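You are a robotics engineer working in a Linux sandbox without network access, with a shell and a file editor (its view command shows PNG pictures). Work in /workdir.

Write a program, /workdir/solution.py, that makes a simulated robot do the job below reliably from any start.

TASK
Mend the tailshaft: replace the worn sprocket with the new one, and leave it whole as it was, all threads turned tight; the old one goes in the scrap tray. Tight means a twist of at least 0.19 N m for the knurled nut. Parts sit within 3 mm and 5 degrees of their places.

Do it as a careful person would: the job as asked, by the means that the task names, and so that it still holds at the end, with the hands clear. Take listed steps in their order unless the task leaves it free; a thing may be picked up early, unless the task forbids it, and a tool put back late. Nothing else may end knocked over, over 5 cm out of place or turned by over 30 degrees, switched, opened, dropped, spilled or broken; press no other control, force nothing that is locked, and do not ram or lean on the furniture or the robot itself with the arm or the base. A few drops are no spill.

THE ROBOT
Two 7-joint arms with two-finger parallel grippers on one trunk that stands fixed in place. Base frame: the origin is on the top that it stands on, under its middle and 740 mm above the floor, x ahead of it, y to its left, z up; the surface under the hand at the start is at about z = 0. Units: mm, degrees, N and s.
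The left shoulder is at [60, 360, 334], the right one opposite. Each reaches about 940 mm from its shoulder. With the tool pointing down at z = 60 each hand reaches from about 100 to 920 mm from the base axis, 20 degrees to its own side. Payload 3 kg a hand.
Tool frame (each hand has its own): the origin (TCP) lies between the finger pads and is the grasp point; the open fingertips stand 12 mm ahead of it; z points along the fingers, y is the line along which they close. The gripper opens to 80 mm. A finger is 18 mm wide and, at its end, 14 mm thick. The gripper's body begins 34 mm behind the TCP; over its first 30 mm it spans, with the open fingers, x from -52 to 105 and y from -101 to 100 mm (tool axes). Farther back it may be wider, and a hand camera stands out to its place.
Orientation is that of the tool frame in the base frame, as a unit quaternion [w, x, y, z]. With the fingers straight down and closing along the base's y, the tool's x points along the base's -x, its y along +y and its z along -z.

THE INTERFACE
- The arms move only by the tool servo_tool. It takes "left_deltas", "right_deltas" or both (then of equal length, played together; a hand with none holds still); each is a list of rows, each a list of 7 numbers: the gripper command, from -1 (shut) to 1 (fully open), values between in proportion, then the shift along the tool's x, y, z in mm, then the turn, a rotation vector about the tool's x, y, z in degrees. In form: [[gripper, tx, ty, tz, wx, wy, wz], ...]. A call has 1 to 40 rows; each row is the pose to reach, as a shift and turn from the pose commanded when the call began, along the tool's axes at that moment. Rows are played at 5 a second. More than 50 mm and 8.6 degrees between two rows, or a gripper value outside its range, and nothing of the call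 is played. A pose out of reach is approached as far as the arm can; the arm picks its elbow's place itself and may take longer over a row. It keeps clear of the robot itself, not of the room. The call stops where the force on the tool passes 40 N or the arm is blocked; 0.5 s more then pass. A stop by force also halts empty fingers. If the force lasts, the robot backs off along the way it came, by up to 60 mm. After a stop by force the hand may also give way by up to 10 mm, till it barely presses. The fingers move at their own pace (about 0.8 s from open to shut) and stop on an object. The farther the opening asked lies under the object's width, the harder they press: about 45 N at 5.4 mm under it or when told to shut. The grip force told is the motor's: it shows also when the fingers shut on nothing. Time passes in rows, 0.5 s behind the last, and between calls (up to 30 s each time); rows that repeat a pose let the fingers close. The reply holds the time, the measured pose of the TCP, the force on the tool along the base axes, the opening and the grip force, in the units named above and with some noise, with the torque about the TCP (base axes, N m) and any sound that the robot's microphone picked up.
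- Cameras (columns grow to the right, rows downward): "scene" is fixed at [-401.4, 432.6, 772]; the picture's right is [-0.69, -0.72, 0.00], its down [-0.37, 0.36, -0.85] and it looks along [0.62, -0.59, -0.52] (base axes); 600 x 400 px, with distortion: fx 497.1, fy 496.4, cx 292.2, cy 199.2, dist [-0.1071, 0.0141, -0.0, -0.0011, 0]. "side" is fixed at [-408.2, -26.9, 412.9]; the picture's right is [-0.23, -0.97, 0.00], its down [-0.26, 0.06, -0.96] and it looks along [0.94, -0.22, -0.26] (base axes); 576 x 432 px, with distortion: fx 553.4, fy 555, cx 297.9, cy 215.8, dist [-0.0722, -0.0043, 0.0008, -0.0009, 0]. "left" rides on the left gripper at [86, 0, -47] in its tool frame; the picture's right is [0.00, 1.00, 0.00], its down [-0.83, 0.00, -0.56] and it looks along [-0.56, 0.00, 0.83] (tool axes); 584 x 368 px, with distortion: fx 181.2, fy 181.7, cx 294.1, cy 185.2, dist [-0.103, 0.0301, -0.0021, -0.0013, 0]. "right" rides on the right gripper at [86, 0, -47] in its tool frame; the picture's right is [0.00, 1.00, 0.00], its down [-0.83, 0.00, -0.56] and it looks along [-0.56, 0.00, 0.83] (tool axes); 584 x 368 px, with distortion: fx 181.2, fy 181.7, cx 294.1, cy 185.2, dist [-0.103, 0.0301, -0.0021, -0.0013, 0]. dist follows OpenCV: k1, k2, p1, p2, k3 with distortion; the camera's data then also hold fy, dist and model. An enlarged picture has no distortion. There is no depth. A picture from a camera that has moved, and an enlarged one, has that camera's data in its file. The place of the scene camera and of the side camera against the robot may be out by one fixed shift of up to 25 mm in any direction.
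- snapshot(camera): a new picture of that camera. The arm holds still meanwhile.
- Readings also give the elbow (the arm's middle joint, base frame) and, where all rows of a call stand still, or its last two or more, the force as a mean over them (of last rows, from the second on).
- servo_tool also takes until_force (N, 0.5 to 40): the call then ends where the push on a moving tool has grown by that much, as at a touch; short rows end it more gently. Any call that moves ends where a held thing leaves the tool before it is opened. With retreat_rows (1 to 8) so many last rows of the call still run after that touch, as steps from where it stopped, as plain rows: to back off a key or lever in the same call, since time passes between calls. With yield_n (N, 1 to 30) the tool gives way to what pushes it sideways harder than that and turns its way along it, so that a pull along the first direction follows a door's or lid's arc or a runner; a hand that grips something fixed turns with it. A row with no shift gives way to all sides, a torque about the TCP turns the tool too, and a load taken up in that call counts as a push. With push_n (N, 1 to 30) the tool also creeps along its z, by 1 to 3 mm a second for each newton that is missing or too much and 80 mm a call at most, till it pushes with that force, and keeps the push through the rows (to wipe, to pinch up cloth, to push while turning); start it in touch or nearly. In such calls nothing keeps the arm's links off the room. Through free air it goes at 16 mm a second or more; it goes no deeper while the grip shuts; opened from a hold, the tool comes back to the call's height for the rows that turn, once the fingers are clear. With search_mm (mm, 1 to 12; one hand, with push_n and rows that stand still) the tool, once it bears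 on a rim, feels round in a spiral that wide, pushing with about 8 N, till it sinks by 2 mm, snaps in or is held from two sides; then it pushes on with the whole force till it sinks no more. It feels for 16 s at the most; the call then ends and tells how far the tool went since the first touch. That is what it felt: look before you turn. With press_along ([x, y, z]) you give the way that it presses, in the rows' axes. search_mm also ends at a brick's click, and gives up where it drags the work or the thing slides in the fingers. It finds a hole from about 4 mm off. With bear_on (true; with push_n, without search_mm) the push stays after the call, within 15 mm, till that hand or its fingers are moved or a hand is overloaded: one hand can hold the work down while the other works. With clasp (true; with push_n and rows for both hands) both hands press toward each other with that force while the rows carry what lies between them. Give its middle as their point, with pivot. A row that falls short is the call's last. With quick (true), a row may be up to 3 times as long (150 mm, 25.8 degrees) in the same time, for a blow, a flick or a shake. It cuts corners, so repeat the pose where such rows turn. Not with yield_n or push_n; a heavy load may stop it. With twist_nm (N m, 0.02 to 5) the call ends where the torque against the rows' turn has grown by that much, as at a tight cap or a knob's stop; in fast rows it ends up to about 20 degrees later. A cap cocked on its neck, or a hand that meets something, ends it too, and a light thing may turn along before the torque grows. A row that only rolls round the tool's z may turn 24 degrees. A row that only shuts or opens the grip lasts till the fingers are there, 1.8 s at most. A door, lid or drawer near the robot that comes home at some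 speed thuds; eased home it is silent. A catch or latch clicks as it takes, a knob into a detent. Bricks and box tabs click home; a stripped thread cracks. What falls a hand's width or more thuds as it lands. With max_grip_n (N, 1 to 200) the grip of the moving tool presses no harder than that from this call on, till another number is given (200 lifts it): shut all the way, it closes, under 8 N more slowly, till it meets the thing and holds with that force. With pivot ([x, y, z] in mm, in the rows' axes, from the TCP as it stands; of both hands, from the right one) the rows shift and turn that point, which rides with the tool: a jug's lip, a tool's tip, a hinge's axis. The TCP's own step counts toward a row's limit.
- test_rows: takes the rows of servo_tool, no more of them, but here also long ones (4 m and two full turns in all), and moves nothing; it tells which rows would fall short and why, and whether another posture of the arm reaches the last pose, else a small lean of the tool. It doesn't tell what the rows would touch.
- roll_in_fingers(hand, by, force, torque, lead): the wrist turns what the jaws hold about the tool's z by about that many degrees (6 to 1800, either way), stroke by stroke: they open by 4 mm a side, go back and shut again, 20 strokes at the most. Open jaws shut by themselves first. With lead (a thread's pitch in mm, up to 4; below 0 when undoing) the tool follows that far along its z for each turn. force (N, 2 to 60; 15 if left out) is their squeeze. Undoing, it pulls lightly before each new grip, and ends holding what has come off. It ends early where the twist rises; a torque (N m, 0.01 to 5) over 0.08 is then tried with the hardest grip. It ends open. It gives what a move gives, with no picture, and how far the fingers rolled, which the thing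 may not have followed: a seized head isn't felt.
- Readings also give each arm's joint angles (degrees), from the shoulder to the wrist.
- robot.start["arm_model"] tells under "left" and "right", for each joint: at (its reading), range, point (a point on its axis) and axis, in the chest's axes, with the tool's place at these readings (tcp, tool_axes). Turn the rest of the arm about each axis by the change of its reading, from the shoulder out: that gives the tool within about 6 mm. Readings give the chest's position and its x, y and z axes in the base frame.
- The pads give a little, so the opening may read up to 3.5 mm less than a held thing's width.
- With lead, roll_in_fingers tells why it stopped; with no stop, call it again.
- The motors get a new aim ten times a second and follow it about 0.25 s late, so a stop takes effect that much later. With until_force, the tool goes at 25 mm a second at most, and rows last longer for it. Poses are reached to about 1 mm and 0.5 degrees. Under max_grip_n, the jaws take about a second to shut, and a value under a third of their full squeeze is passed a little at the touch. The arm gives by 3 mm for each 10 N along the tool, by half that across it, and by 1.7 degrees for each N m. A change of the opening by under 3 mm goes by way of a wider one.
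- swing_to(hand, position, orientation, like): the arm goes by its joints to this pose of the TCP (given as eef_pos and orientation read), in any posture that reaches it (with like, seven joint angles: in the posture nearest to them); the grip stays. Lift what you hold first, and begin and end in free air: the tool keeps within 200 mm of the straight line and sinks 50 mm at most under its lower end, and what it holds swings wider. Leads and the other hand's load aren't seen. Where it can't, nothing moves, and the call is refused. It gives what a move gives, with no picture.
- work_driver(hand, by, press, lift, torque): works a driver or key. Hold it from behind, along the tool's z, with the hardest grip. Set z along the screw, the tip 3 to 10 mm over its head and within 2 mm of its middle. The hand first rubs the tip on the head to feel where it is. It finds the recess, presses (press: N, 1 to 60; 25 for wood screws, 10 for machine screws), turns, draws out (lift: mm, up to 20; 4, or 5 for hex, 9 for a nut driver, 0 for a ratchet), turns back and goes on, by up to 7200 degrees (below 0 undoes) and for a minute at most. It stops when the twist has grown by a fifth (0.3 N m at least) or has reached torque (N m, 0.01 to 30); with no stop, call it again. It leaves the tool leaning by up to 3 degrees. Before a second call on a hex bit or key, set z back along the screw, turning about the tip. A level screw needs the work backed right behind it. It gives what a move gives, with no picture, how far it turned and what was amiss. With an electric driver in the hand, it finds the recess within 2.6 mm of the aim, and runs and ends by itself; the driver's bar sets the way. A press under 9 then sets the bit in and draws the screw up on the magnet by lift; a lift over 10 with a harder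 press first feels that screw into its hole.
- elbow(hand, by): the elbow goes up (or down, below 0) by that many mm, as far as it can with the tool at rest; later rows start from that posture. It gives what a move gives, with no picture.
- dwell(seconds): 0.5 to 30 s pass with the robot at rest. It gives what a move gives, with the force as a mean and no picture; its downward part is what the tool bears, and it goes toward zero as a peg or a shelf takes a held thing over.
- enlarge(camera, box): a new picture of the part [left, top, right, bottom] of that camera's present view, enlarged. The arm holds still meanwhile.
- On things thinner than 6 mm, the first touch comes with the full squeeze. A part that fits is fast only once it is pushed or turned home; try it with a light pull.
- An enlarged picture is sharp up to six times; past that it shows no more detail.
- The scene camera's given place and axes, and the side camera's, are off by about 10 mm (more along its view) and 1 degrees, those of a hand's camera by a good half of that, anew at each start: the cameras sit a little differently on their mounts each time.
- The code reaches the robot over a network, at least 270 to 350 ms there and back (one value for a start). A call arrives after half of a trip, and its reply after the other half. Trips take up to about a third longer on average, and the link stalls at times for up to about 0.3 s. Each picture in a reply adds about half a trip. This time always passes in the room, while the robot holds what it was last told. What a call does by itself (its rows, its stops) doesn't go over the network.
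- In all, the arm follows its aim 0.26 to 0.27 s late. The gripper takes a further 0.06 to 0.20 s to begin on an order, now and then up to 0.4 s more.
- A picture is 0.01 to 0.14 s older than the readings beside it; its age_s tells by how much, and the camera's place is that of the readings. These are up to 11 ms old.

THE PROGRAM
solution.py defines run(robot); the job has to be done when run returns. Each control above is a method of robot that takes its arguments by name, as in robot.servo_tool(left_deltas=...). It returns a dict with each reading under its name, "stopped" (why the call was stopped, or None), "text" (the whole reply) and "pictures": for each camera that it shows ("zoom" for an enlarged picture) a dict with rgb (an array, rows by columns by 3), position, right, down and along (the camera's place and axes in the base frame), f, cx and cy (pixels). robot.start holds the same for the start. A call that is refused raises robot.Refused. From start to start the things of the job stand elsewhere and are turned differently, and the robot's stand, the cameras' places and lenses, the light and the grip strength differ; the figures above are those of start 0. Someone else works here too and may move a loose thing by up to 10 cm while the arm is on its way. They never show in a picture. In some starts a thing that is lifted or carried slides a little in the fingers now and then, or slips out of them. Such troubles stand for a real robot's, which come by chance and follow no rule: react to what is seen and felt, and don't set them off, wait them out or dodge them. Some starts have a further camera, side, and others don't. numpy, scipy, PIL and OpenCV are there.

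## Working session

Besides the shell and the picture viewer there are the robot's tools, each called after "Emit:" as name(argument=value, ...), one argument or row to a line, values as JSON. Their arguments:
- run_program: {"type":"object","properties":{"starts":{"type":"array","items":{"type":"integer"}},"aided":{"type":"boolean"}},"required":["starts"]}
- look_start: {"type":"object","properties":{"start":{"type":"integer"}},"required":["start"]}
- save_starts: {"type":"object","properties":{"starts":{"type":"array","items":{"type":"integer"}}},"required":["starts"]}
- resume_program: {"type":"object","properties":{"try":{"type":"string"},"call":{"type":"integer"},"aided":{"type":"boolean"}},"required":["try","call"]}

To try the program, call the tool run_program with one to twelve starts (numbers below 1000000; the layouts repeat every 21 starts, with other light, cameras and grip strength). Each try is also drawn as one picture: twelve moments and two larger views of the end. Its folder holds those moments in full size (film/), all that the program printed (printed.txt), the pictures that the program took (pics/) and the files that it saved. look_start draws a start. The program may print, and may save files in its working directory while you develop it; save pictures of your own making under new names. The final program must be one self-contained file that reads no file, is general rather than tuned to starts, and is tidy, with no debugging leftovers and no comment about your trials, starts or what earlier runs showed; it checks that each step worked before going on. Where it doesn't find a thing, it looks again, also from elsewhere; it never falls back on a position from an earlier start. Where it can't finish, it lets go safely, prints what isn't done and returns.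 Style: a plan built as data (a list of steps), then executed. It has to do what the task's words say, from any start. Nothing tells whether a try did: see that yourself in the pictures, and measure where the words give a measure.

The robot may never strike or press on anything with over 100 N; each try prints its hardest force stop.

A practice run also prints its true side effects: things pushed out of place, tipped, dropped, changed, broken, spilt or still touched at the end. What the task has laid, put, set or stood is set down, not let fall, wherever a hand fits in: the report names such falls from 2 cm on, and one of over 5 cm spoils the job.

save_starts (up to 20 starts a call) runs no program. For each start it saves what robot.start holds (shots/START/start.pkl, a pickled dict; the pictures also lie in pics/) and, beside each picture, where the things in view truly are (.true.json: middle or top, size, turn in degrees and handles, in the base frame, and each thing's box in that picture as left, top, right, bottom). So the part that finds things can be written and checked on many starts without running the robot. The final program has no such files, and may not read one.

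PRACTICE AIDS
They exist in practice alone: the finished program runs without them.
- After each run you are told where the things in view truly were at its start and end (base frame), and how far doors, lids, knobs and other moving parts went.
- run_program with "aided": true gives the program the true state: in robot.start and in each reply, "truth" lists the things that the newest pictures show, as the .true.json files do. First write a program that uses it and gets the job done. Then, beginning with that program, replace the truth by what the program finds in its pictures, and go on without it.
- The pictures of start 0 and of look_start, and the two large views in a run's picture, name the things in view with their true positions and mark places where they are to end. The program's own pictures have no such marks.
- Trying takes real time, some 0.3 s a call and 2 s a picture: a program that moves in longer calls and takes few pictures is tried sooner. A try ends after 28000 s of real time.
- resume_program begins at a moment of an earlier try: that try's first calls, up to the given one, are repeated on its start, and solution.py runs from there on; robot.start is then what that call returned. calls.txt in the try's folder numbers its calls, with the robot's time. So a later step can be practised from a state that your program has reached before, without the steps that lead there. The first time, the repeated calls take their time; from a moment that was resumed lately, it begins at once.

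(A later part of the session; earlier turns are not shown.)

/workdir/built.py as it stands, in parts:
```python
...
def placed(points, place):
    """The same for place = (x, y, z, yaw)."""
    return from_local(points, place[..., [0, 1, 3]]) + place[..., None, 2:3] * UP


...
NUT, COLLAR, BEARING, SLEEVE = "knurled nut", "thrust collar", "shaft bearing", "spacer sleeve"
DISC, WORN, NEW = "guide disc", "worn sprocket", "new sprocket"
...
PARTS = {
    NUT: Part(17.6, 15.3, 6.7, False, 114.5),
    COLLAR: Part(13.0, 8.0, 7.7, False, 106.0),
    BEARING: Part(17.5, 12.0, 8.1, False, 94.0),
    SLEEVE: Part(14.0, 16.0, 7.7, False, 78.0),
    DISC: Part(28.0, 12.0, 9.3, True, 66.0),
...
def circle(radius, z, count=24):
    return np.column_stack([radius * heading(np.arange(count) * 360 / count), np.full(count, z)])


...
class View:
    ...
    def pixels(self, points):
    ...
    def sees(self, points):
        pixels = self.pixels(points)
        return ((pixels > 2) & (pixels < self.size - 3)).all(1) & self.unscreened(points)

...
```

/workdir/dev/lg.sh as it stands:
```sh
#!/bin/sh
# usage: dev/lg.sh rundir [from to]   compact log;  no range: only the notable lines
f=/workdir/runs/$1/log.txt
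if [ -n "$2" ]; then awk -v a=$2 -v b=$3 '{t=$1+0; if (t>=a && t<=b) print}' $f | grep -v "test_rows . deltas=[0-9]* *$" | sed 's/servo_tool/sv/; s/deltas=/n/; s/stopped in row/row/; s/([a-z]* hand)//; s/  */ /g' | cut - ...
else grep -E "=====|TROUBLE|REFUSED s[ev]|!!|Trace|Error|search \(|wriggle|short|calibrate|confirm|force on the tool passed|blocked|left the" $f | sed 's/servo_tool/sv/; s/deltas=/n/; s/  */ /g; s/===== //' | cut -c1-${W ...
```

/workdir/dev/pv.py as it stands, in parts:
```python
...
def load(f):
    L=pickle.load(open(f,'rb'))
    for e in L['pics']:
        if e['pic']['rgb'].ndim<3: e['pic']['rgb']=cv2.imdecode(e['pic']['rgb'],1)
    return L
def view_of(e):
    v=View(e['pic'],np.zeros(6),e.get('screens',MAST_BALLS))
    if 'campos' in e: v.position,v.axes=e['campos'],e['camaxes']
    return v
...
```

Emit:
run_program(
  starts=[5,12],
  aided=true,
)

```text
start 5: the program ran to its end; ended at 381 s after 187 calls; force stops 3, the hardest at 40 N; side effects: none; picture: runs/037_start5/film.png
truly, at the start (base frame, mm): guide disc middle [215.0, -100.0, 32.0], turned -90.0 degrees; new sprocket middle [200.0, 51.0, 14.0], turned -117.0 degrees; guide disc middle [215.0, -100.0, 72.0], turned -90.0 degrees; spacer sleeve middle [215.0, -100.0, 86.0], turned -90.0 degrees; shaft bearing middle [215.0, -100.0, 100.0], turned -90.0 degrees; thrust collar middle [215.0, -100.0, 110.0], turned -90.0 degrees; knurled nut middle [215.0, -100.0, 122.0], turned -90.0 degrees; worn sprocket middle [215.0, -100.0, 52.0], turned -90.0 degrees; scrap tray top [276.0, -343.0, 4.0], turned -110.0 degrees; leaflet middle [548.0, -15.0, 133.0], turned -92.0 degrees; scrap tray middle [276.0, -343.0, 15.0], turned -110.0 degrees
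truly, at the end (base frame, mm): guide disc middle [215.0, -100.0, 32.0], turned -90.0 degrees; new sprocket middle [234.0, 51.0, 14.0], turned -117.0 degrees; guide disc middle [215.0, -100.0, 72.0], turned -90.0 degrees; spacer sleeve middle [215.0, -100.0, 86.0], turned -90.0 degrees; shaft bearing middle [390.0, 87.0, 6.0], turned -75.0 degrees; thrust collar middle [355.0, -33.0, 4.0], turned -83.0 degrees; knurled nut middle [387.0, -182.0, 8.0], turned -10.0 degrees; worn sprocket middle [215.0, -100.0, 52.0], turned -90.0 degrees; scrap tray top [276.0, -343.0, 4.0], turned -110.0 degrees
knurled nut 0 4 az-way 45 touch 0.1 moved [11.3 -0.8 0.1 0.2 0.0] [1.3, -0.3, 0.1] stopped in row 6 (left hand): the force on the tool passed its limit at 40 N (the readings are from after the stop); the commanded pose is now the measured one true [380.0, -181.0, 8.0] yaw -10.0 tilt 0 -> true [387.0, -182.0, 8.0] yaw -10.0 tilt 0
thrust collar 45 4 az-way 165 touch 0.1 moved [-9.0 -33.9 -0.1 0.2 0.2] [0.8, 0.9, 3.8] None true [359.0, 0.0, 4.0] yaw -84.0 tilt 0 -> true [350.0, -32.0, 4.0] yaw -83.0 tilt 0
shaft bearing 0 4 az-way 120 touch 0.1 moved [23.1 14.1 0.3 0.1 -0.0] [0.0, -0.2, 0.6] stopped in row 11 (left hand): the force on the tool passed its limit at 40 N (the readings are from after the stop); the commanded pose is now the measured one true [340.0, 80.0, 6.0] yaw -75.0 tilt 0 -> true [357.0, 88.0, 6.0] yaw -75.0 tilt 0
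new sprocket 0 8 az-way 60 touch 0.4 moved [34.3 -0.2 -0.2 0.0 -0.1] [-2.2, 1.1, 8.2] None true [200.0, 51.0, 14.0] yaw -117.0 tilt 0 -> true [234.0, 51.0, 14.0] yaw -117.0 tilt 0
no stance knurled nut
thrust collar 0 3 az-way 60 touch 0.5 moved [5.9 -1.0 -0.1 -0.3 0.0] [0.0, 0.8, 0.4] stopped in row 5 (left hand): the force on the tool passed its limit at 40 N (the readings are from after the stop); the commanded pose is now the measured one true [350.0, -32.0, 4.0] yaw -83.0 tilt 0 -> true [355.0, -33.0, 4.0] yaw -83.0 tilt 0
no stance shaft bearing
no stance knurled nut
shaft bearing 45 3 az-way 75 touch -0.0 moved [34.6 -1.1 0.1 -0.0 0.0] [-1.5, 0.2, 3.6] None true [357.0, 88.0, 6.0] yaw -75.0 tilt 0 -> true [390.0, 87.0, 6.0] yaw -75.0 tilt 0
The tailshaft is mended.

start 12: the program ran to its end; ended at 417 s after 188 calls; force stops 1, the hardest at 40 N; side effects: none; picture: runs/037_start12/film.png
truly, at the start (base frame, mm): guide disc middle [165.0, -50.0, 32.0], turned -90.0 degrees; new sprocket middle [194.0, 171.0, 14.0], turned -16.0 degrees; guide disc middle [165.0, -50.0, 72.0], turned -90.0 degrees; spacer sleeve middle [165.0, -50.0, 86.0], turned -90.0 degrees; shaft bearing middle [165.0, -50.0, 100.0], turned -90.0 degrees; thrust collar middle [165.0, -50.0, 110.0], turned -90.0 degrees; knurled nut middle [165.0, -50.0, 122.0], turned -90.0 degrees; worn sprocket middle [165.0, -50.0, 52.0], turned -90.0 degrees; scrap tray top [272.0, -204.0, 4.0], turned -101.0 degrees; leaflet middle [549.0, -33.0, 133.0], turned -96.0 degrees; scrap tray middle [272.0, -204.0, 15.0], turned -101.0 degrees
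truly, at the end (base frame, mm): guide disc middle [165.0, -50.0, 32.0], turned -90.0 degrees; new sprocket middle [224.0, 171.0, 14.0], turned -16.0 degrees; guide disc middle [165.0, -50.0, 72.0], turned -90.0 degrees; spacer sleeve middle [165.0, -50.0, 86.0], turned -90.0 degrees; shaft bearing middle [247.0, 55.0, 6.0], turned -134.0 degrees; thrust collar middle [405.0, -81.0, 4.0], turned -68.0 degrees; knurled nut middle [358.0, 27.0, 8.0], turned -105.0 degrees; worn sprocket middle [165.0, -50.0, 52.0], turned -90.0 degrees; scrap tray top [272.0, -204.0, 4.0], turned -101.0 degrees
knurled nut 0 4 az-way -45 touch 0.1 moved [5.4 4.1 -0.1 0.2 -0.1] [0.0, -0.4, 0.3] stopped in row 5 (left hand): the force on the tool passed its limit at 40 N (the readings are from after the stop); the commanded pose is now the measured one true [341.0, 0.0, 8.0] yaw -105.0 tilt 0 -> true [343.0, 1.0, 8.0] yaw -105.0 tilt 0
thrust collar 45 4 az-way -135 touch 0.1 moved [34.1 0.4 -0.1 -0.2 0.1] [-1.6, 0.0, 4.5] None true [340.0, -80.0, 4.0] yaw -67.0 tilt 0 -> true [371.0, -81.0, 4.0] yaw -68.0 tilt 0
shaft bearing 0 4 az-way 150 touch -3.6 moved [35.4 -1.5 -0.3 0.2 -0.0] [-1.5, -0.1, 5.1] None true [299.0, 80.0, 6.0] yaw -135.0 tilt 0 -> true [299.0, 80.0, 6.0] yaw -135.0 tilt 0
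new sprocket 0 8 az-way -60 touch 0.1 moved [35.0 0.3 0.1 -0.3 0.0] [-2.1, 0.3, 6.1] None true [194.0, 171.0, 14.0] yaw -16.0 tilt 0 -> true [224.0, 171.0, 14.0] yaw -16.0 tilt 0
knurled nut 45 3 az-way -180 touch -0.0 moved [16.1 29.8 -0.3 -0.2 0.0] [-1.0, -0.6, 4.1] None true [343.0, 1.0, 8.0] yaw -105.0 tilt 0 -> true [358.0, 27.0, 8.0] yaw -105.0 tilt 0
no stance thrust collar
shaft bearing 45 3 az-way 120 touch 0.1 moved [-17.3 30.4 -0.2 0.1 0.2] [0.1, 0.9, 1.8] None true [273.0, 11.0, 6.0] yaw -134.0 tilt 0 -> true [258.0, 37.0, 6.0] yaw -134.0 tilt 0
knurled nut -22 3 az-way -30 touch -3.2 moved [-17.1 29.8 0.0 -0.1 -0.0] [0.6, 0.2, 4.2] None true [358.0, 27.0, 8.0] yaw -105.0 tilt 0 -> true [358.0, 27.0, 8.0] yaw -105.0 tilt 0
no stance shaft bearing
The tailshaft is mended.
```

```bash
cd /workdir; grep -n "drag test" runs/037_start12/log.txt; awk '/drag test/{f=1} f' runs/037_start12/log.txt | grep -v "swing_to\|test_rows\|enlarge\|snapshot\|approach" | cut -c1-190 | sed -n 1,200p | grep -n "search\|match\|push_n\|until_force=2" | cut -c1-200
```

```text
133: 222.3 ===== drag test
2: 222.3 search ('knurled nut',)
5: 222.3     match knurled nut from [340.0 0.0 0.0 0.0] -> [339.6 0.4 0.0 0.0] q 0.78 true [341.0, 0.0, 8.0] yaw -105.0 tilt 0 upright
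7: 227.8     match knurled nut from [339.6 0.4 0.0 0.0] -> [341.0 -0.3 0.0 0.0] q 0.43 true [341.0, 0.0, 8.0] yaw -105.0 tilt 0 upright
8: 234.8   #96 servo_tool l deltas=10 until_force=2 [339.8 1.1 27.4 -14.9 0.0] w 0.0 F [0.3 -0.1 0.3] STOP stopped in row 9 (left hand): touch cpu 3.2
9: 236.6   #97 servo_tool l deltas=12 push_n=4 [345.0 4.5 27.3 -14.8 -0.1] w 0.0 F [0.0 -0.4 0.3] STOP stopped in row 5 (left hand): the force on the tool passed its limit at 40 N (the reading
12: 240.9 search ('thrust collar',)
15: 240.9     match thrust collar from [339.9 -79.6 0.0 0.0] -> [339.8 -79.6 0.0 0.0] q 0.84 true [340.0, -80.0, 4.0] yaw -67.0 tilt 0 upright
17: 251.1     match thrust collar from [339.8 -79.6 0.0 0.0] -> [339.8 -79.6 0.0 0.0] q 0.00 true [340.0, -80.0, 4.0] yaw -67.0 tilt 0 upright
18: 254.4   #107 servo_tool l deltas=10 until_force=2 [339.5 -78.9 22.9 -135.0 45.0] w 0.0 F [0.1 -0.5 0.1] STOP stopped in row 9 (left hand): touch 
19: 257.7   #108 servo_tool l deltas=12 push_n=4 [373.9 -79.2 22.8 -135.2 45.1] w 0.0 F [-1.6 0.0 4.5]  
22: 262.1 search ('shaft bearing',)
25: 262.1     match shaft bearing from [369.7 -81.8 0.0 0.0] -> [365.7 -79.5 -0.0 0.0] q 0.28 true [299.0, 80.0, 6.0] yaw -135.0 tilt 0 upright
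26: 262.1     match shaft bearing from [461.0 -125.0 0.0 0.0] -> [466.2 -136.9 0.0 7.2] q 0.11 true [299.0, 80.0, 6.0] yaw -135.0 tilt 0 on edge
27: 262.1     match shaft bearing from [454.5 -219.3 0.0 0.0] -> [446.5 -233.4 0.0 -109.2] q 0.12 true [299.0, 80.0, 6.0] yaw -135.0 tilt 0 on edge
28: 272.5     match shaft bearing from [365.7 -79.5 -0.0 0.0] -> [368.7 -81.8 0.0 0.0] q 0.41 true [299.0, 80.0, 6.0] yaw -135.0 tilt 0 upright
30: 280.4     match shaft bearing from [368.7 -81.8 0.0 0.0] -> [364.1 -75.1 0.0 0.0] q 0.35 true [299.0, 80.0, 6.0] yaw -135.0 tilt 0 upright
31: 286.2   #122 servo_tool l deltas=10 until_force=2 [369.5 -82.2 20.4 150.2 -0.0] w 0.0 F [0.1 0.8 0.8] STOP stopped in row 10 (left hand): touch cpu 1.6
32: 289.6   #123 servo_tool l deltas=12 push_n=4 [404.1 -83.3 20.1 150.2 -0.0] w 0.0 F [-1.5 -0.1 5.1]  
35: 294.0 search ('new sprocket',)
38: 294.0     match new sprocket from [468.3 20.0 0.0 0.0] -> [478.4 34.1 0.0 23.5] q 0.14 true [194.0, 171.0, 14.0] yaw -16.0 tilt 0 on edge
39: 294.0     match new sprocket from [465.0 -28.0 0.0 0.0] -> [450.2 -37.2 0.0 0.6] q 0.15 true [194.0, 171.0, 14.0] yaw -16.0 tilt 0 upright
42: 300.9     match new sprocket from [190.6 166.7 0.0 0.0] -> [193.5 169.8 0.0 -14.3] q 0.60 true [194.0, 171.0, 14.0] yaw -16.0 tilt 0 upright
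44: 309.4     match new sprocket from [193.5 169.8 0.0 -14.3] -> [194.2 169.8 0.0 -15.8] q 0.58 true [194.0, 171.0, 14.0] yaw -16.0 tilt 0 upright
45: 313.6   #137 servo_tool l deltas=10 until_force=2 [192.9 170.0 40.1 -60.3 0.0] w 0.3 F [-0.2 -0.1 1.5] STOP stopped in row 9 (left hand): touch 
46: 317.0   #138 servo_tool l deltas=12 push_n=8 [228.5 170.1 40.2 -60.3 0.0] w 0.3 F [-2.1 0.3 6.1]  
49: 321.0 search ('knurled nut',)
52: 321.0     match knurled nut from [-88.1 115.0 0.0 0.0] -> [-90.6 101.8 0.0 0.0] q 0.13 true [343.0, 1.0, 8.0] yaw -105.0 tilt 0 upright
53: 321.0     match knurled nut from [-86.7 151.1 0.0 0.0] -> [-93.2 166.7 0.0 0.0] q 0.11 true [343.0, 1.0, 8.0] yaw -105.0 tilt 0 upright
54: 321.0     match knurled nut from [-86.1 185.0 0.0 0.0] -> [-89.2 187.2 0.0 0.0] q 0.15 true [343.0, 1.0, 8.0] yaw -105.0 tilt 0 upright
55: 321.0     match knurled nut from [-85.0 221.3 0.0 0.0] -> [-89.4 217.2 0.0 0.0] q 0.12 true [343.0, 1.0, 8.0] yaw -105.0 tilt 0 upright
56: 321.0     match knurled nut from [-83.4 257.3 0.0 0.0] -> [-87.7 264.7 0.0 0.0] q 0.09 true [343.0, 1.0, 8.0] yaw -105.0 tilt 0 upright
59: 341.2     match knurled nut from [341.2 -1.8 0.0 0.0] -> [341.8 -0.6 0.0 0.0] q 0.54 true [343.0, 1.0, 8.0] yaw -105.0 tilt 0 upright
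61: 347.1     match knurled nut from [341.8 -0.6 0.0 0.0] -> [341.8 -0.6 0.0 0.0] q 0.00 true [343.0, 1.0, 8.0] yaw -105.0 tilt 0 upright
62: 350.4   #154 servo_tool l deltas=10 until_force=2 [340.9 -0.6 30.1 -120.1 44.9] w 0.3 F [0.8 0.8 1.4] STOP stopped in row 9 (left hand): touch 
63: 353.7   #155 servo_tool l deltas=12 push_n=3 [357.8 29.2 29.8 -120.2 45.0] w 0.3 F [-1.0 -0.6 4.1]  
66: 358.0 search ('thrust collar',)
69: 358.0     match thrust collar from [403.2 -80.0 0.0 0.0] -> [404.1 -81.0 0.0 0.0] q 0.83 true [405.0, -81.0, 4.0] yaw -68.0 tilt 0 upright
70: 358.0 search ('shaft bearing',)
73: 358.0     match shaft bearing from [358.0 27.5 0.0 0.0] -> [357.8 27.1 0.0 0.0] q 0.29 true [273.0, 11.0, 6.0] yaw -134.0 tilt 0 upright
74: 358.0     match shaft bearing from [278.5 10.8 0.0 0.0] -> [273.3 10.9 0.0 0.0] q 0.83 true [273.0, 11.0, 6.0] yaw -134.0 tilt 0 upright
76: 369.2     match shaft bearing from [273.3 10.9 0.0 0.0] -> [273.3 10.9 0.0 0.0] q 0.00 true [273.0, 11.0, 6.0] yaw -134.0 tilt 0 upright
77: 372.4   #167 servo_tool l deltas=10 until_force=2 [273.6 11.3 26.9 -119.9 45.1] w 0.0 F [1.3 0.6 0.5] STOP stopped in row 8 (left hand): touch 
78: 375.7   #168 servo_tool l deltas=12 push_n=3 [256.0 41.3 26.7 -119.9 45.2] w 0.0 F [0.1 0.9 1.8]  
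81: 380.0 search ('knurled nut',)
84: 380.0     match knurled nut from [356.0 23.6 0.0 0.0] -> [356.3 26.6 0.0 0.0] q 0.40 true [358.0, 27.0, 8.0] yaw -105.0 tilt 0 upright
85: 380.0     match knurled nut from [258.2 32.0 0.0 0.0] -> [257.3 35.9 0.0 0.0] q 0.56 true [358.0, 27.0, 8.0] yaw -105.0 tilt 0 upside down
87: 394.5     match knurled nut from [257.3 35.9 0.0 0.0] -> [257.8 40.8 0.0 0.0] q 0.51 true [358.0, 27.0, 8.0] yaw -105.0 tilt 0 upright
88: 401.3   #180 servo_tool l deltas=10 until_force=2 [257.3 36.2 26.6 89.9 -21.8] w 0.0 F [-0.7 1.1 0.9] STOP stopped in row 10 (left hand): touch cpu 2.8
89: 404.6   #181 servo_tool l deltas=12 push_n=3 [240.2 65.7 26.6 89.9 -22.0] w 0.0 F [0.6 0.2 4.2]  
92: 409.1 search ('shaft bearing',)
95: 409.1     match shaft bearing from [242.5 55.9 0.0 0.0] -> [246.5 54.4 0.0 0.0] q 0.69 true [247.0, 55.0, 6.0] yaw -134.0 tilt 0 upright
```

```bash
cd /workdir && cat > dev/tints.py <<'E'
import sys,glob; sys.argv=sys.argv[:1]
exec(open('/workdir/dev/pv.py').read())
R={NUT:13.5,COLLAR:10.3,BEARING:12.4,SLEEVE:11,DISC:20,WORN:17,NEW:17}
D={n:[] for n in R}
for f in sorted(glob.glob('data/k/0*.pkl'))+glob.glob('runs/034*/log.pkl'):
    L=load(f); bench={}
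    for i,e in enumerate(L['pics']):
        v=view_of(e)
        if not e['matches']: continue
        n,p0,p,q,a=max(e['matches'],key=lambda m:m[3])
        if n not in R or q<0.5: continue
        t=[x for x in (e['truth'] or []) if x['name']==n and 'centre' in x and np.hypot(*(np.array(x['centre'][:2])-p[:2]))<5 and x.get('tilt',0) in(0,180) and abs(x['centre'][2]-p[2]-PARTS[n].height/2)<3]
        if not t: continue
        P=placed(circle(R[n],PARTS[n].height),p); P=P[v.sees(P)]
        if len(P)<8: continue
        u=v.pixels(P).round().astype(int); r,g,b=np.log(e['pic']['rgb'][u[:,1],u[:,0]].astype(float)+4).T
        D[n].append([np.median(b-r),np.median(g-(r+b)/2),np.median((r+g+b)/3),p[2]>20])
np.set_printoptions(precision=2)
for n,d in D.items():
    d=np.array(d); print(n,len(d))
    for k,w in enumerate(('cool','green','light')): print('   ',w,np.percentile(d[:,k],[0,1,5,50,95,99,100]))
E
python3 dev/tints.py
```

```text
knurled nut 233
    cool [-0.24 -0.2  -0.15 -0.02  0.06  0.1   0.11]
    green [-0.01 -0.01 -0.    0.02  0.05  0.05  0.07]
    light [3.25 3.43 3.68 4.54 5.53 5.56 5.56]
thrust collar 78
    cool [-1.27 -1.25 -1.2  -1.05 -0.89 -0.78 -0.75]
    green [0.19 0.21 0.23 0.29 0.34 0.35 0.36]
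    light [3.39 3.46 3.58 4.17 5.1  5.2  5.25]
shaft bearing 62
    cool [-1.41 -1.4  -1.36 -1.12 -0.68 -0.59 -0.5 ]
    green [-0.22 -0.22 -0.21 -0.17 -0.1  -0.1  -0.09]
    light [2.92 2.99 3.22 3.79 4.42 4.5  4.56]
spacer sleeve 58
    cool [-0.26 -0.2  -0.14 -0.02  0.06  0.1   0.11]
    green [-0.02 -0.02 -0.01  0.02  0.04  0.05  0.05]
    light [3.06 3.13 3.25 3.83 4.24 4.29 4.33]
guide disc 81
    cool [-0.2  -0.1  -0.06  0.02  0.12  0.14  0.17]
    green [0.09 0.12 0.14 0.18 0.29 0.3  0.3 ]
    light [3.11 3.12 3.27 4.01 4.45 4.47 4.48]
worn sprocket 80
    cool [-0.88 -0.87 -0.84 -0.66 -0.52 -0.49 -0.48]
    green [0.04 0.05 0.06 0.1  0.13 0.13 0.14]
    light [3.46 3.6  3.67 4.08 4.57 4.61 4.61]
new sprocket 119
    cool [-0.22 -0.2  -0.17 -0.07  0.01  0.05  0.06]
    green [-0.    0.    0.01  0.04  0.06  0.06  0.06]
    light [4.07 4.22 4.53 5.1  5.38 5.49 5.56]
```

```bash
cd /workdir
W=170 dev/lg.sh 036_start1 231 280 | grep "sightings\|match" | cut -c1-200 | head -14; W=200 dev/lg.sh 036_start12 598 760 | grep "sightings" | cut -c1-170 | head -8; python3 dev/t11.py mask data/k/036_start12.pkl NUT 38 44 56 62
```

```text
 235.0 sightings scrap tray 1 views ['[297.6 -3.7 0.0 176.4] 0.05', '[290.0 -110.0 0.0 0.0] 0.00', '[305.0 -365.0 0.0 24.0] 0.00'] true [220.0, -212.0, 15.0] yaw -101.0 t
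 235.0 sightings spacer sleeve 1 views ['[307.2 191.5 0.0 0.0] 0.58', '[-66.5 68.7 0.0 0.0] 0.53', '[-67.2 184.8 0.0 0.0] 0.51'] true [261.0, -63.0, 13.0] yaw 94.0 tilt 9
 235.0 match spacer sleeve from [307.2 191.5 0.0 0.0] -> [305.2 189.8 0.0 0.0] q 0.17 true [261.0, -63.0, 13.0] yaw 94.0 tilt 90 upright
 235.0 match spacer sleeve from [-66.5 68.7 0.0 0.0] -> [-58.9 54.2 0.0 104.0] q 0.13 true [261.0, -63.0, 13.0] yaw 94.0 tilt 90 on edge
 235.0 match spacer sleeve from [-67.2 120.2 0.0 0.0] -> [-65.7 133.3 0.0 0.0] q 0.05 true [261.0, -63.0, 13.0] yaw 94.0 tilt 90 upright
 235.0 match spacer sleeve from [-67.2 184.8 0.0 0.0] -> [-65.5 171.4 0.0 0.0] q 0.05 true [261.0, -63.0, 13.0] yaw 94.0 tilt 90 upright
 235.0 match spacer sleeve from [-67.2 230.2 0.0 0.0] -> [-65.3 235.2 0.0 0.0] q 0.11 true [261.0, -63.0, 13.0] yaw 94.0 tilt 90 upright
 242.7 sightings scrap tray 1 views ['[221.5 -207.0 0.0 79.4] 0.87'] true [220.0, -212.0, 15.0] yaw -101.0 tilt 0
 242.7 sightings spacer sleeve 1 views ['[503.8 -45.2 0.0 0.0] 0.87', '[71.2 -260.2 0.0 0.0] 0.65', '[370.0 -305.0 0.0 0.0] 0.65'] true [261.0, -63.0, 13.0] yaw 94.0 tilt
 242.7 match spacer sleeve from [319.2 186.0 0.0 0.0] -> [317.7 199.4 0.0 0.0] q 0.21 true [261.0, -63.0, 13.0] yaw 94.0 tilt 90 leaning
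 242.7 match spacer sleeve from [503.8 -45.2 0.0 0.0] -> [501.2 -36.3 0.0 17.0] q 0.21 true [261.0, -63.0, 13.0] yaw 94.0 tilt 90 on edge
 242.7 match spacer sleeve from [71.2 -260.2 0.0 0.0] -> [61.3 -271.8 0.0 0.0] q 0.25 true [261.0, -63.0, 13.0] yaw 94.0 tilt 90 upright
 242.7 match spacer sleeve from [370.0 -305.0 0.0 0.0] -> [370.0 -305.0 0.0 0.0] q 0.00 true [261.0, -63.0, 13.0] yaw 94.0 tilt 90 upright
 242.7 match spacer sleeve from [-68.8 -67.5 0.0 0.0] -> [-54.9 -55.7 0.0 -105.6] q 0.12 true [261.0, -63.0, 13.0] yaw 94.0 tilt 90 on edge
 602.0 sightings scrap tray 1 views ['[266.0 -195.5 0.0 73.7] 0.74', '[274.0 -274.8 0.0 167.5] 0.45', '[347.0 -214.2 0.0 82.9] 0.33'] true [272.0, -204.0, 15.0] yaw -101.
 602.0 sightings knurled nut 1 views ['[685.5 -509.5 0.0 0.0] 0.72', '[-121.8 -120.2 0.0 0.0] 0.67', '[691.0 -480.4 0.0 0.0] 0.65'] true [430.0, -109.0, 18.0] yaw 171.0 t
 621.5 sightings scrap tray 1 views ['[269.0 -204.5 0.0 78.5] 0.82', '[264.5 -292.0 0.0 163.9] 0.33', '[286.0 -111.1 0.0 81.4] 0.31'] true [272.0, -204.0, 15.0] yaw -101.
 621.5 sightings knurled nut 1 views ['[335.7 -350.3 0.0 0.0] 0.61', '[438.0 -174.5 0.0 0.0] 0.59', '[436.0 -108.5 0.0 0.0] 0.56'] true [430.0, -109.0, 18.0] yaw 171.0 ti
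 638.0 sightings scrap tray 1 views ['[268.2 -202.3 0.0 78.1] 0.83', '[234.5 -290.0 0.0 -7.2] 0.53', '[371.0 -185.8 0.0 12.8] 0.38'] true [272.0, -204.0, 15.0] yaw -101.0
 638.0 sightings knurled nut 1 views ['[476.7 172.3 0.0 0.0] 0.51', '[148.0 4.5 0.0 0.0] 0.45', '[444.8 -91.5 0.0 0.0] 0.45'] true [430.0, -109.0, 18.0] yaw 171.0 tilt 90
 656.9 sightings scrap tray 1 views ['[272.0 -207.5 0.0 80.5] 0.84', '[251.8 -305.0 0.0 75.3] 0.34', '[347.2 -218.3 0.0 81.0] 0.27'] true [272.0, -204.0, 15.0] yaw -101.0
 656.9 sightings knurled nut 1 views ['[182.4 251.7 0.0 0.0] 0.65', '[65.0 259.1 0.0 0.0] 0.58', '[485.2 82.2 0.0 0.0] 0.58'] true [430.0, -109.0, 18.0] yaw 171.0 tilt 90
```

View /workdir/viz/a.png

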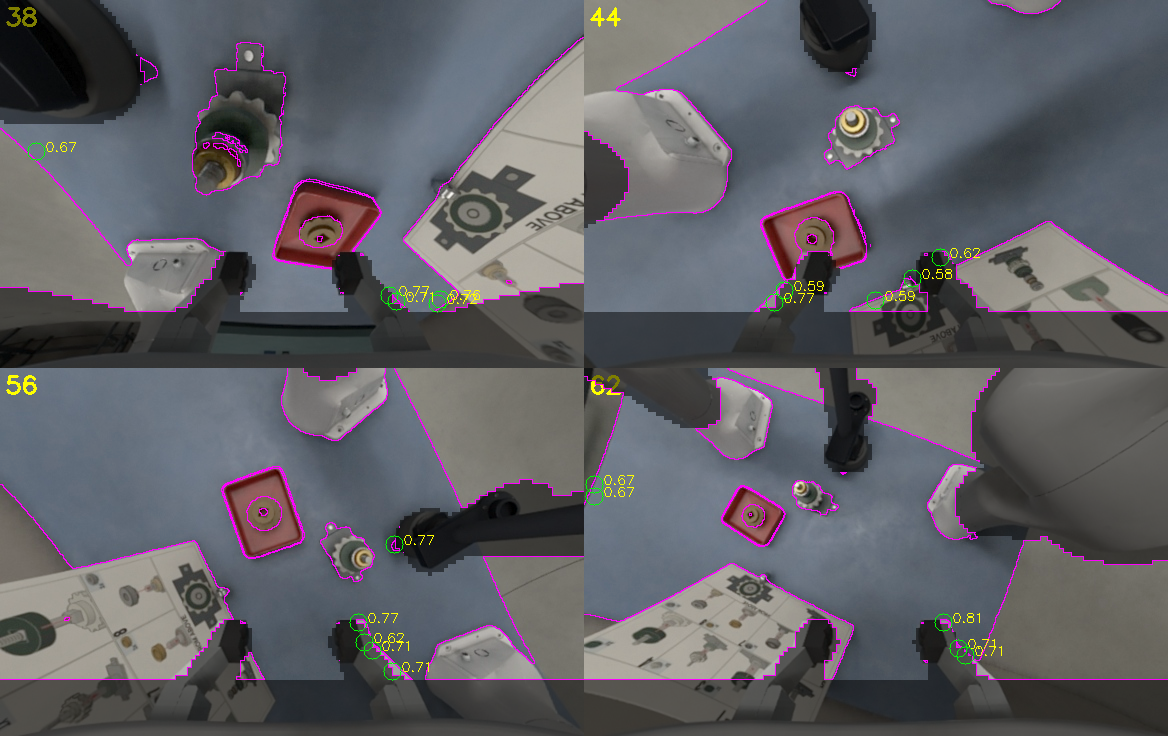

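```bash
cd /workdir && W=210 dev/lg.sh 036_start7 596 700 | grep -v "match\|sightings\|enlarge\|snapshot" | cut -c1-220 | head -40
```

```text
 601.8 #278 swing_to r [172.1 130.5 299.6 -119.9 30.2] w 50.3 F [0.8 0.0 0.2] q [68, 12, 6, 105, 6, 92, 14] cpu 1.6
 601.8 approach left [290.0 190.0 440.0 200.0 34.0] rise 0 cost 9
 618.1 #285 swing_to r [525.6 23.9 577.0 -166.1 -3.5] w 50.3 F [-0.3 -0.9 -0.8] q [47, 10, -9, 71, 3, 95, 24] cpu 2.0
 618.1 REFUSED swing_to swing_to was refused (it found no way there; nothing moved) [43.1 -22.0 7.4 74.2 -14.5 86.6 19.9]
 618.1 REFUSED swing_to swing_to was refused (it found no way there; nothing moved) [45.0 -6.2 -0.9 72.6 -5.6 90.7 22.1]
 620.9 #286 swing_to r [494.5 11.1 655.5 -162.2 -13.2] w 50.3 F [0.3 -0.1 -0.3] q [48, 2, -8, 72, -1, 93, 23] 
 620.9 REFUSED swing_to swing_to was refused (it found no way there; nothing moved) [45.0 -6.2 -0.9 72.6 -5.6 90.7 22.1]
 620.9 REFUSED swing_to swing_to was refused (it found no way there; nothing moved) [43.1 -22.0 7.4 74.2 -14.5 86.6 19.9]
 620.9 REFUSED swing_to swing_to was refused (it found no way there; nothing moved) [45.7 -10.2 -0.1 73.1 -7.8 89.6 21.6]
 620.9 REFUSED swing_to swing_to was refused (it found no way there; nothing moved) [46.9 -4.2 -3.8 72.5 -4.4 91.2 22.4]
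 620.9 REFUSED swing_to swing_to was refused (it found no way there; nothing moved) [43.1 -22.0 7.4 74.2 -14.5 86.6 19.9]
 620.9 REFUSED swing_to swing_to was refused (it found no way there; nothing moved) [45.7 -10.2 -0.1 73.1 -7.8 89.6 21.6]
 620.9 REFUSED swing_to swing_to was refused (it found no way there; nothing moved) [46.9 -4.2 -3.8 72.5 -4.4 91.2 22.4]
 620.9 TROUBLE in approach : the right arm found no way to its rest
 620.9 TROUBLE in search : the right arm found no way to its rest
 620.9 recover ()
 625.7 #287 sv r n1 [494.2 10.3 655.4 -162.2 -13.2] w 66.2 F [-0.9 0.3 0.0] 
 625.7 ===== put the shaft bearing on
 625.7 search ('shaft bearing',)
 625.7 approach right [231.9 190.8 230.0 210.0 30.0] rise 0 cost 4
 638.7 #294 swing_to r [231.7 190.7 229.8 -149.8 29.7] w 66.2 F [-0.7 0.8 0.0] q [66, 25, 1, 97, 17, 82, 31] cpu 1.5
 638.7 approach right [231.9 70.8 300.0 120.0 30.0] rise 0 cost 9
 650.4 #300 swing_to r [231.9 71.1 300.0 119.8 30.3] w 66.2 F [0.4 0.1 1.0] q [62, -18, 0, 148, 41, 40, 93] cpu 1.5
 650.4 approach right [171.9 130.8 300.0 240.0 30.0] rise 0 cost 10
 667.0 #307 swing_to r [172.3 131.2 300.5 -119.9 29.9] w 66.2 F [-0.2 -0.9 -0.6] q [72, 12, 2, 105, 7, 92, 13] cpu 2.0
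 667.0 approach left [290.0 190.0 440.0 200.0 34.0] rise 0 cost 9
 682.0 #314 swing_to r [403.6 40.1 475.8 -155.4 9.6] w 66.2 F [0.9 0.2 -0.2] q [57, 1, -8, 94, 1, 95, 24] cpu 1.9
 682.0 REFUSED swing_to swing_to was refused (it found no way there; nothing moved) [43.1 -22.0 7.4 74.2 -14.5 86.6 19.9]
 682.0 REFUSED swing_to swing_to was refused (it found no way there; nothing moved) [50.2 -10.6 -0.6 84.4 -6.7 90.7 22.2]
 684.1 #315 swing_to r [413.3 31.7 572.0 -154.5 -3.5] w 66.2 F [-0.2 0.0 -1.0] q [56, -5, -7, 90, -3, 93, 24] 
 684.1 REFUSED swing_to swing_to was refused (it found no way there; nothing moved) [50.2 -10.6 -0.6 84.4 -6.7 90.7 22.2]
 684.1 REFUSED swing_to swing_to was refused (it found no way there; nothing moved) [43.1 -22.0 7.4 74.2 -14.5 86.6 19.9]
 684.1 REFUSED swing_to swing_to was refused (it found no way there; nothing moved) [49.8 -13.5 0.1 81.9 -8.7 89.6 21.7]
 687.2 #316 swing_to r [411.9 17.2 647.0 -153.7 -13.6] w 66.2 F [0.2 0.9 0.1] q [56, -9, -6, 86, -6, 91, 23] 
 687.2 REFUSED swing_to swing_to was refused (it found no way there; nothing moved) [49.8 -13.5 0.1 81.9 -8.7 89.6 21.7]
 687.2 REFUSED swing_to swing_to was refused (it found no way there; nothing moved) [43.1 -22.0 7.4 74.2 -14.5 86.6 19.9]
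 687.2 REFUSED swing_to swing_to was refused (it found no way there; nothing moved) [49.5 -15.6 0.8 79.9 -10.5 88.8 21.4]
 687.2 TROUBLE in approach : the right arm found no way to its rest
 687.2 TROUBLE in search : the right arm found no way to its rest
 687.2 recover ()
```

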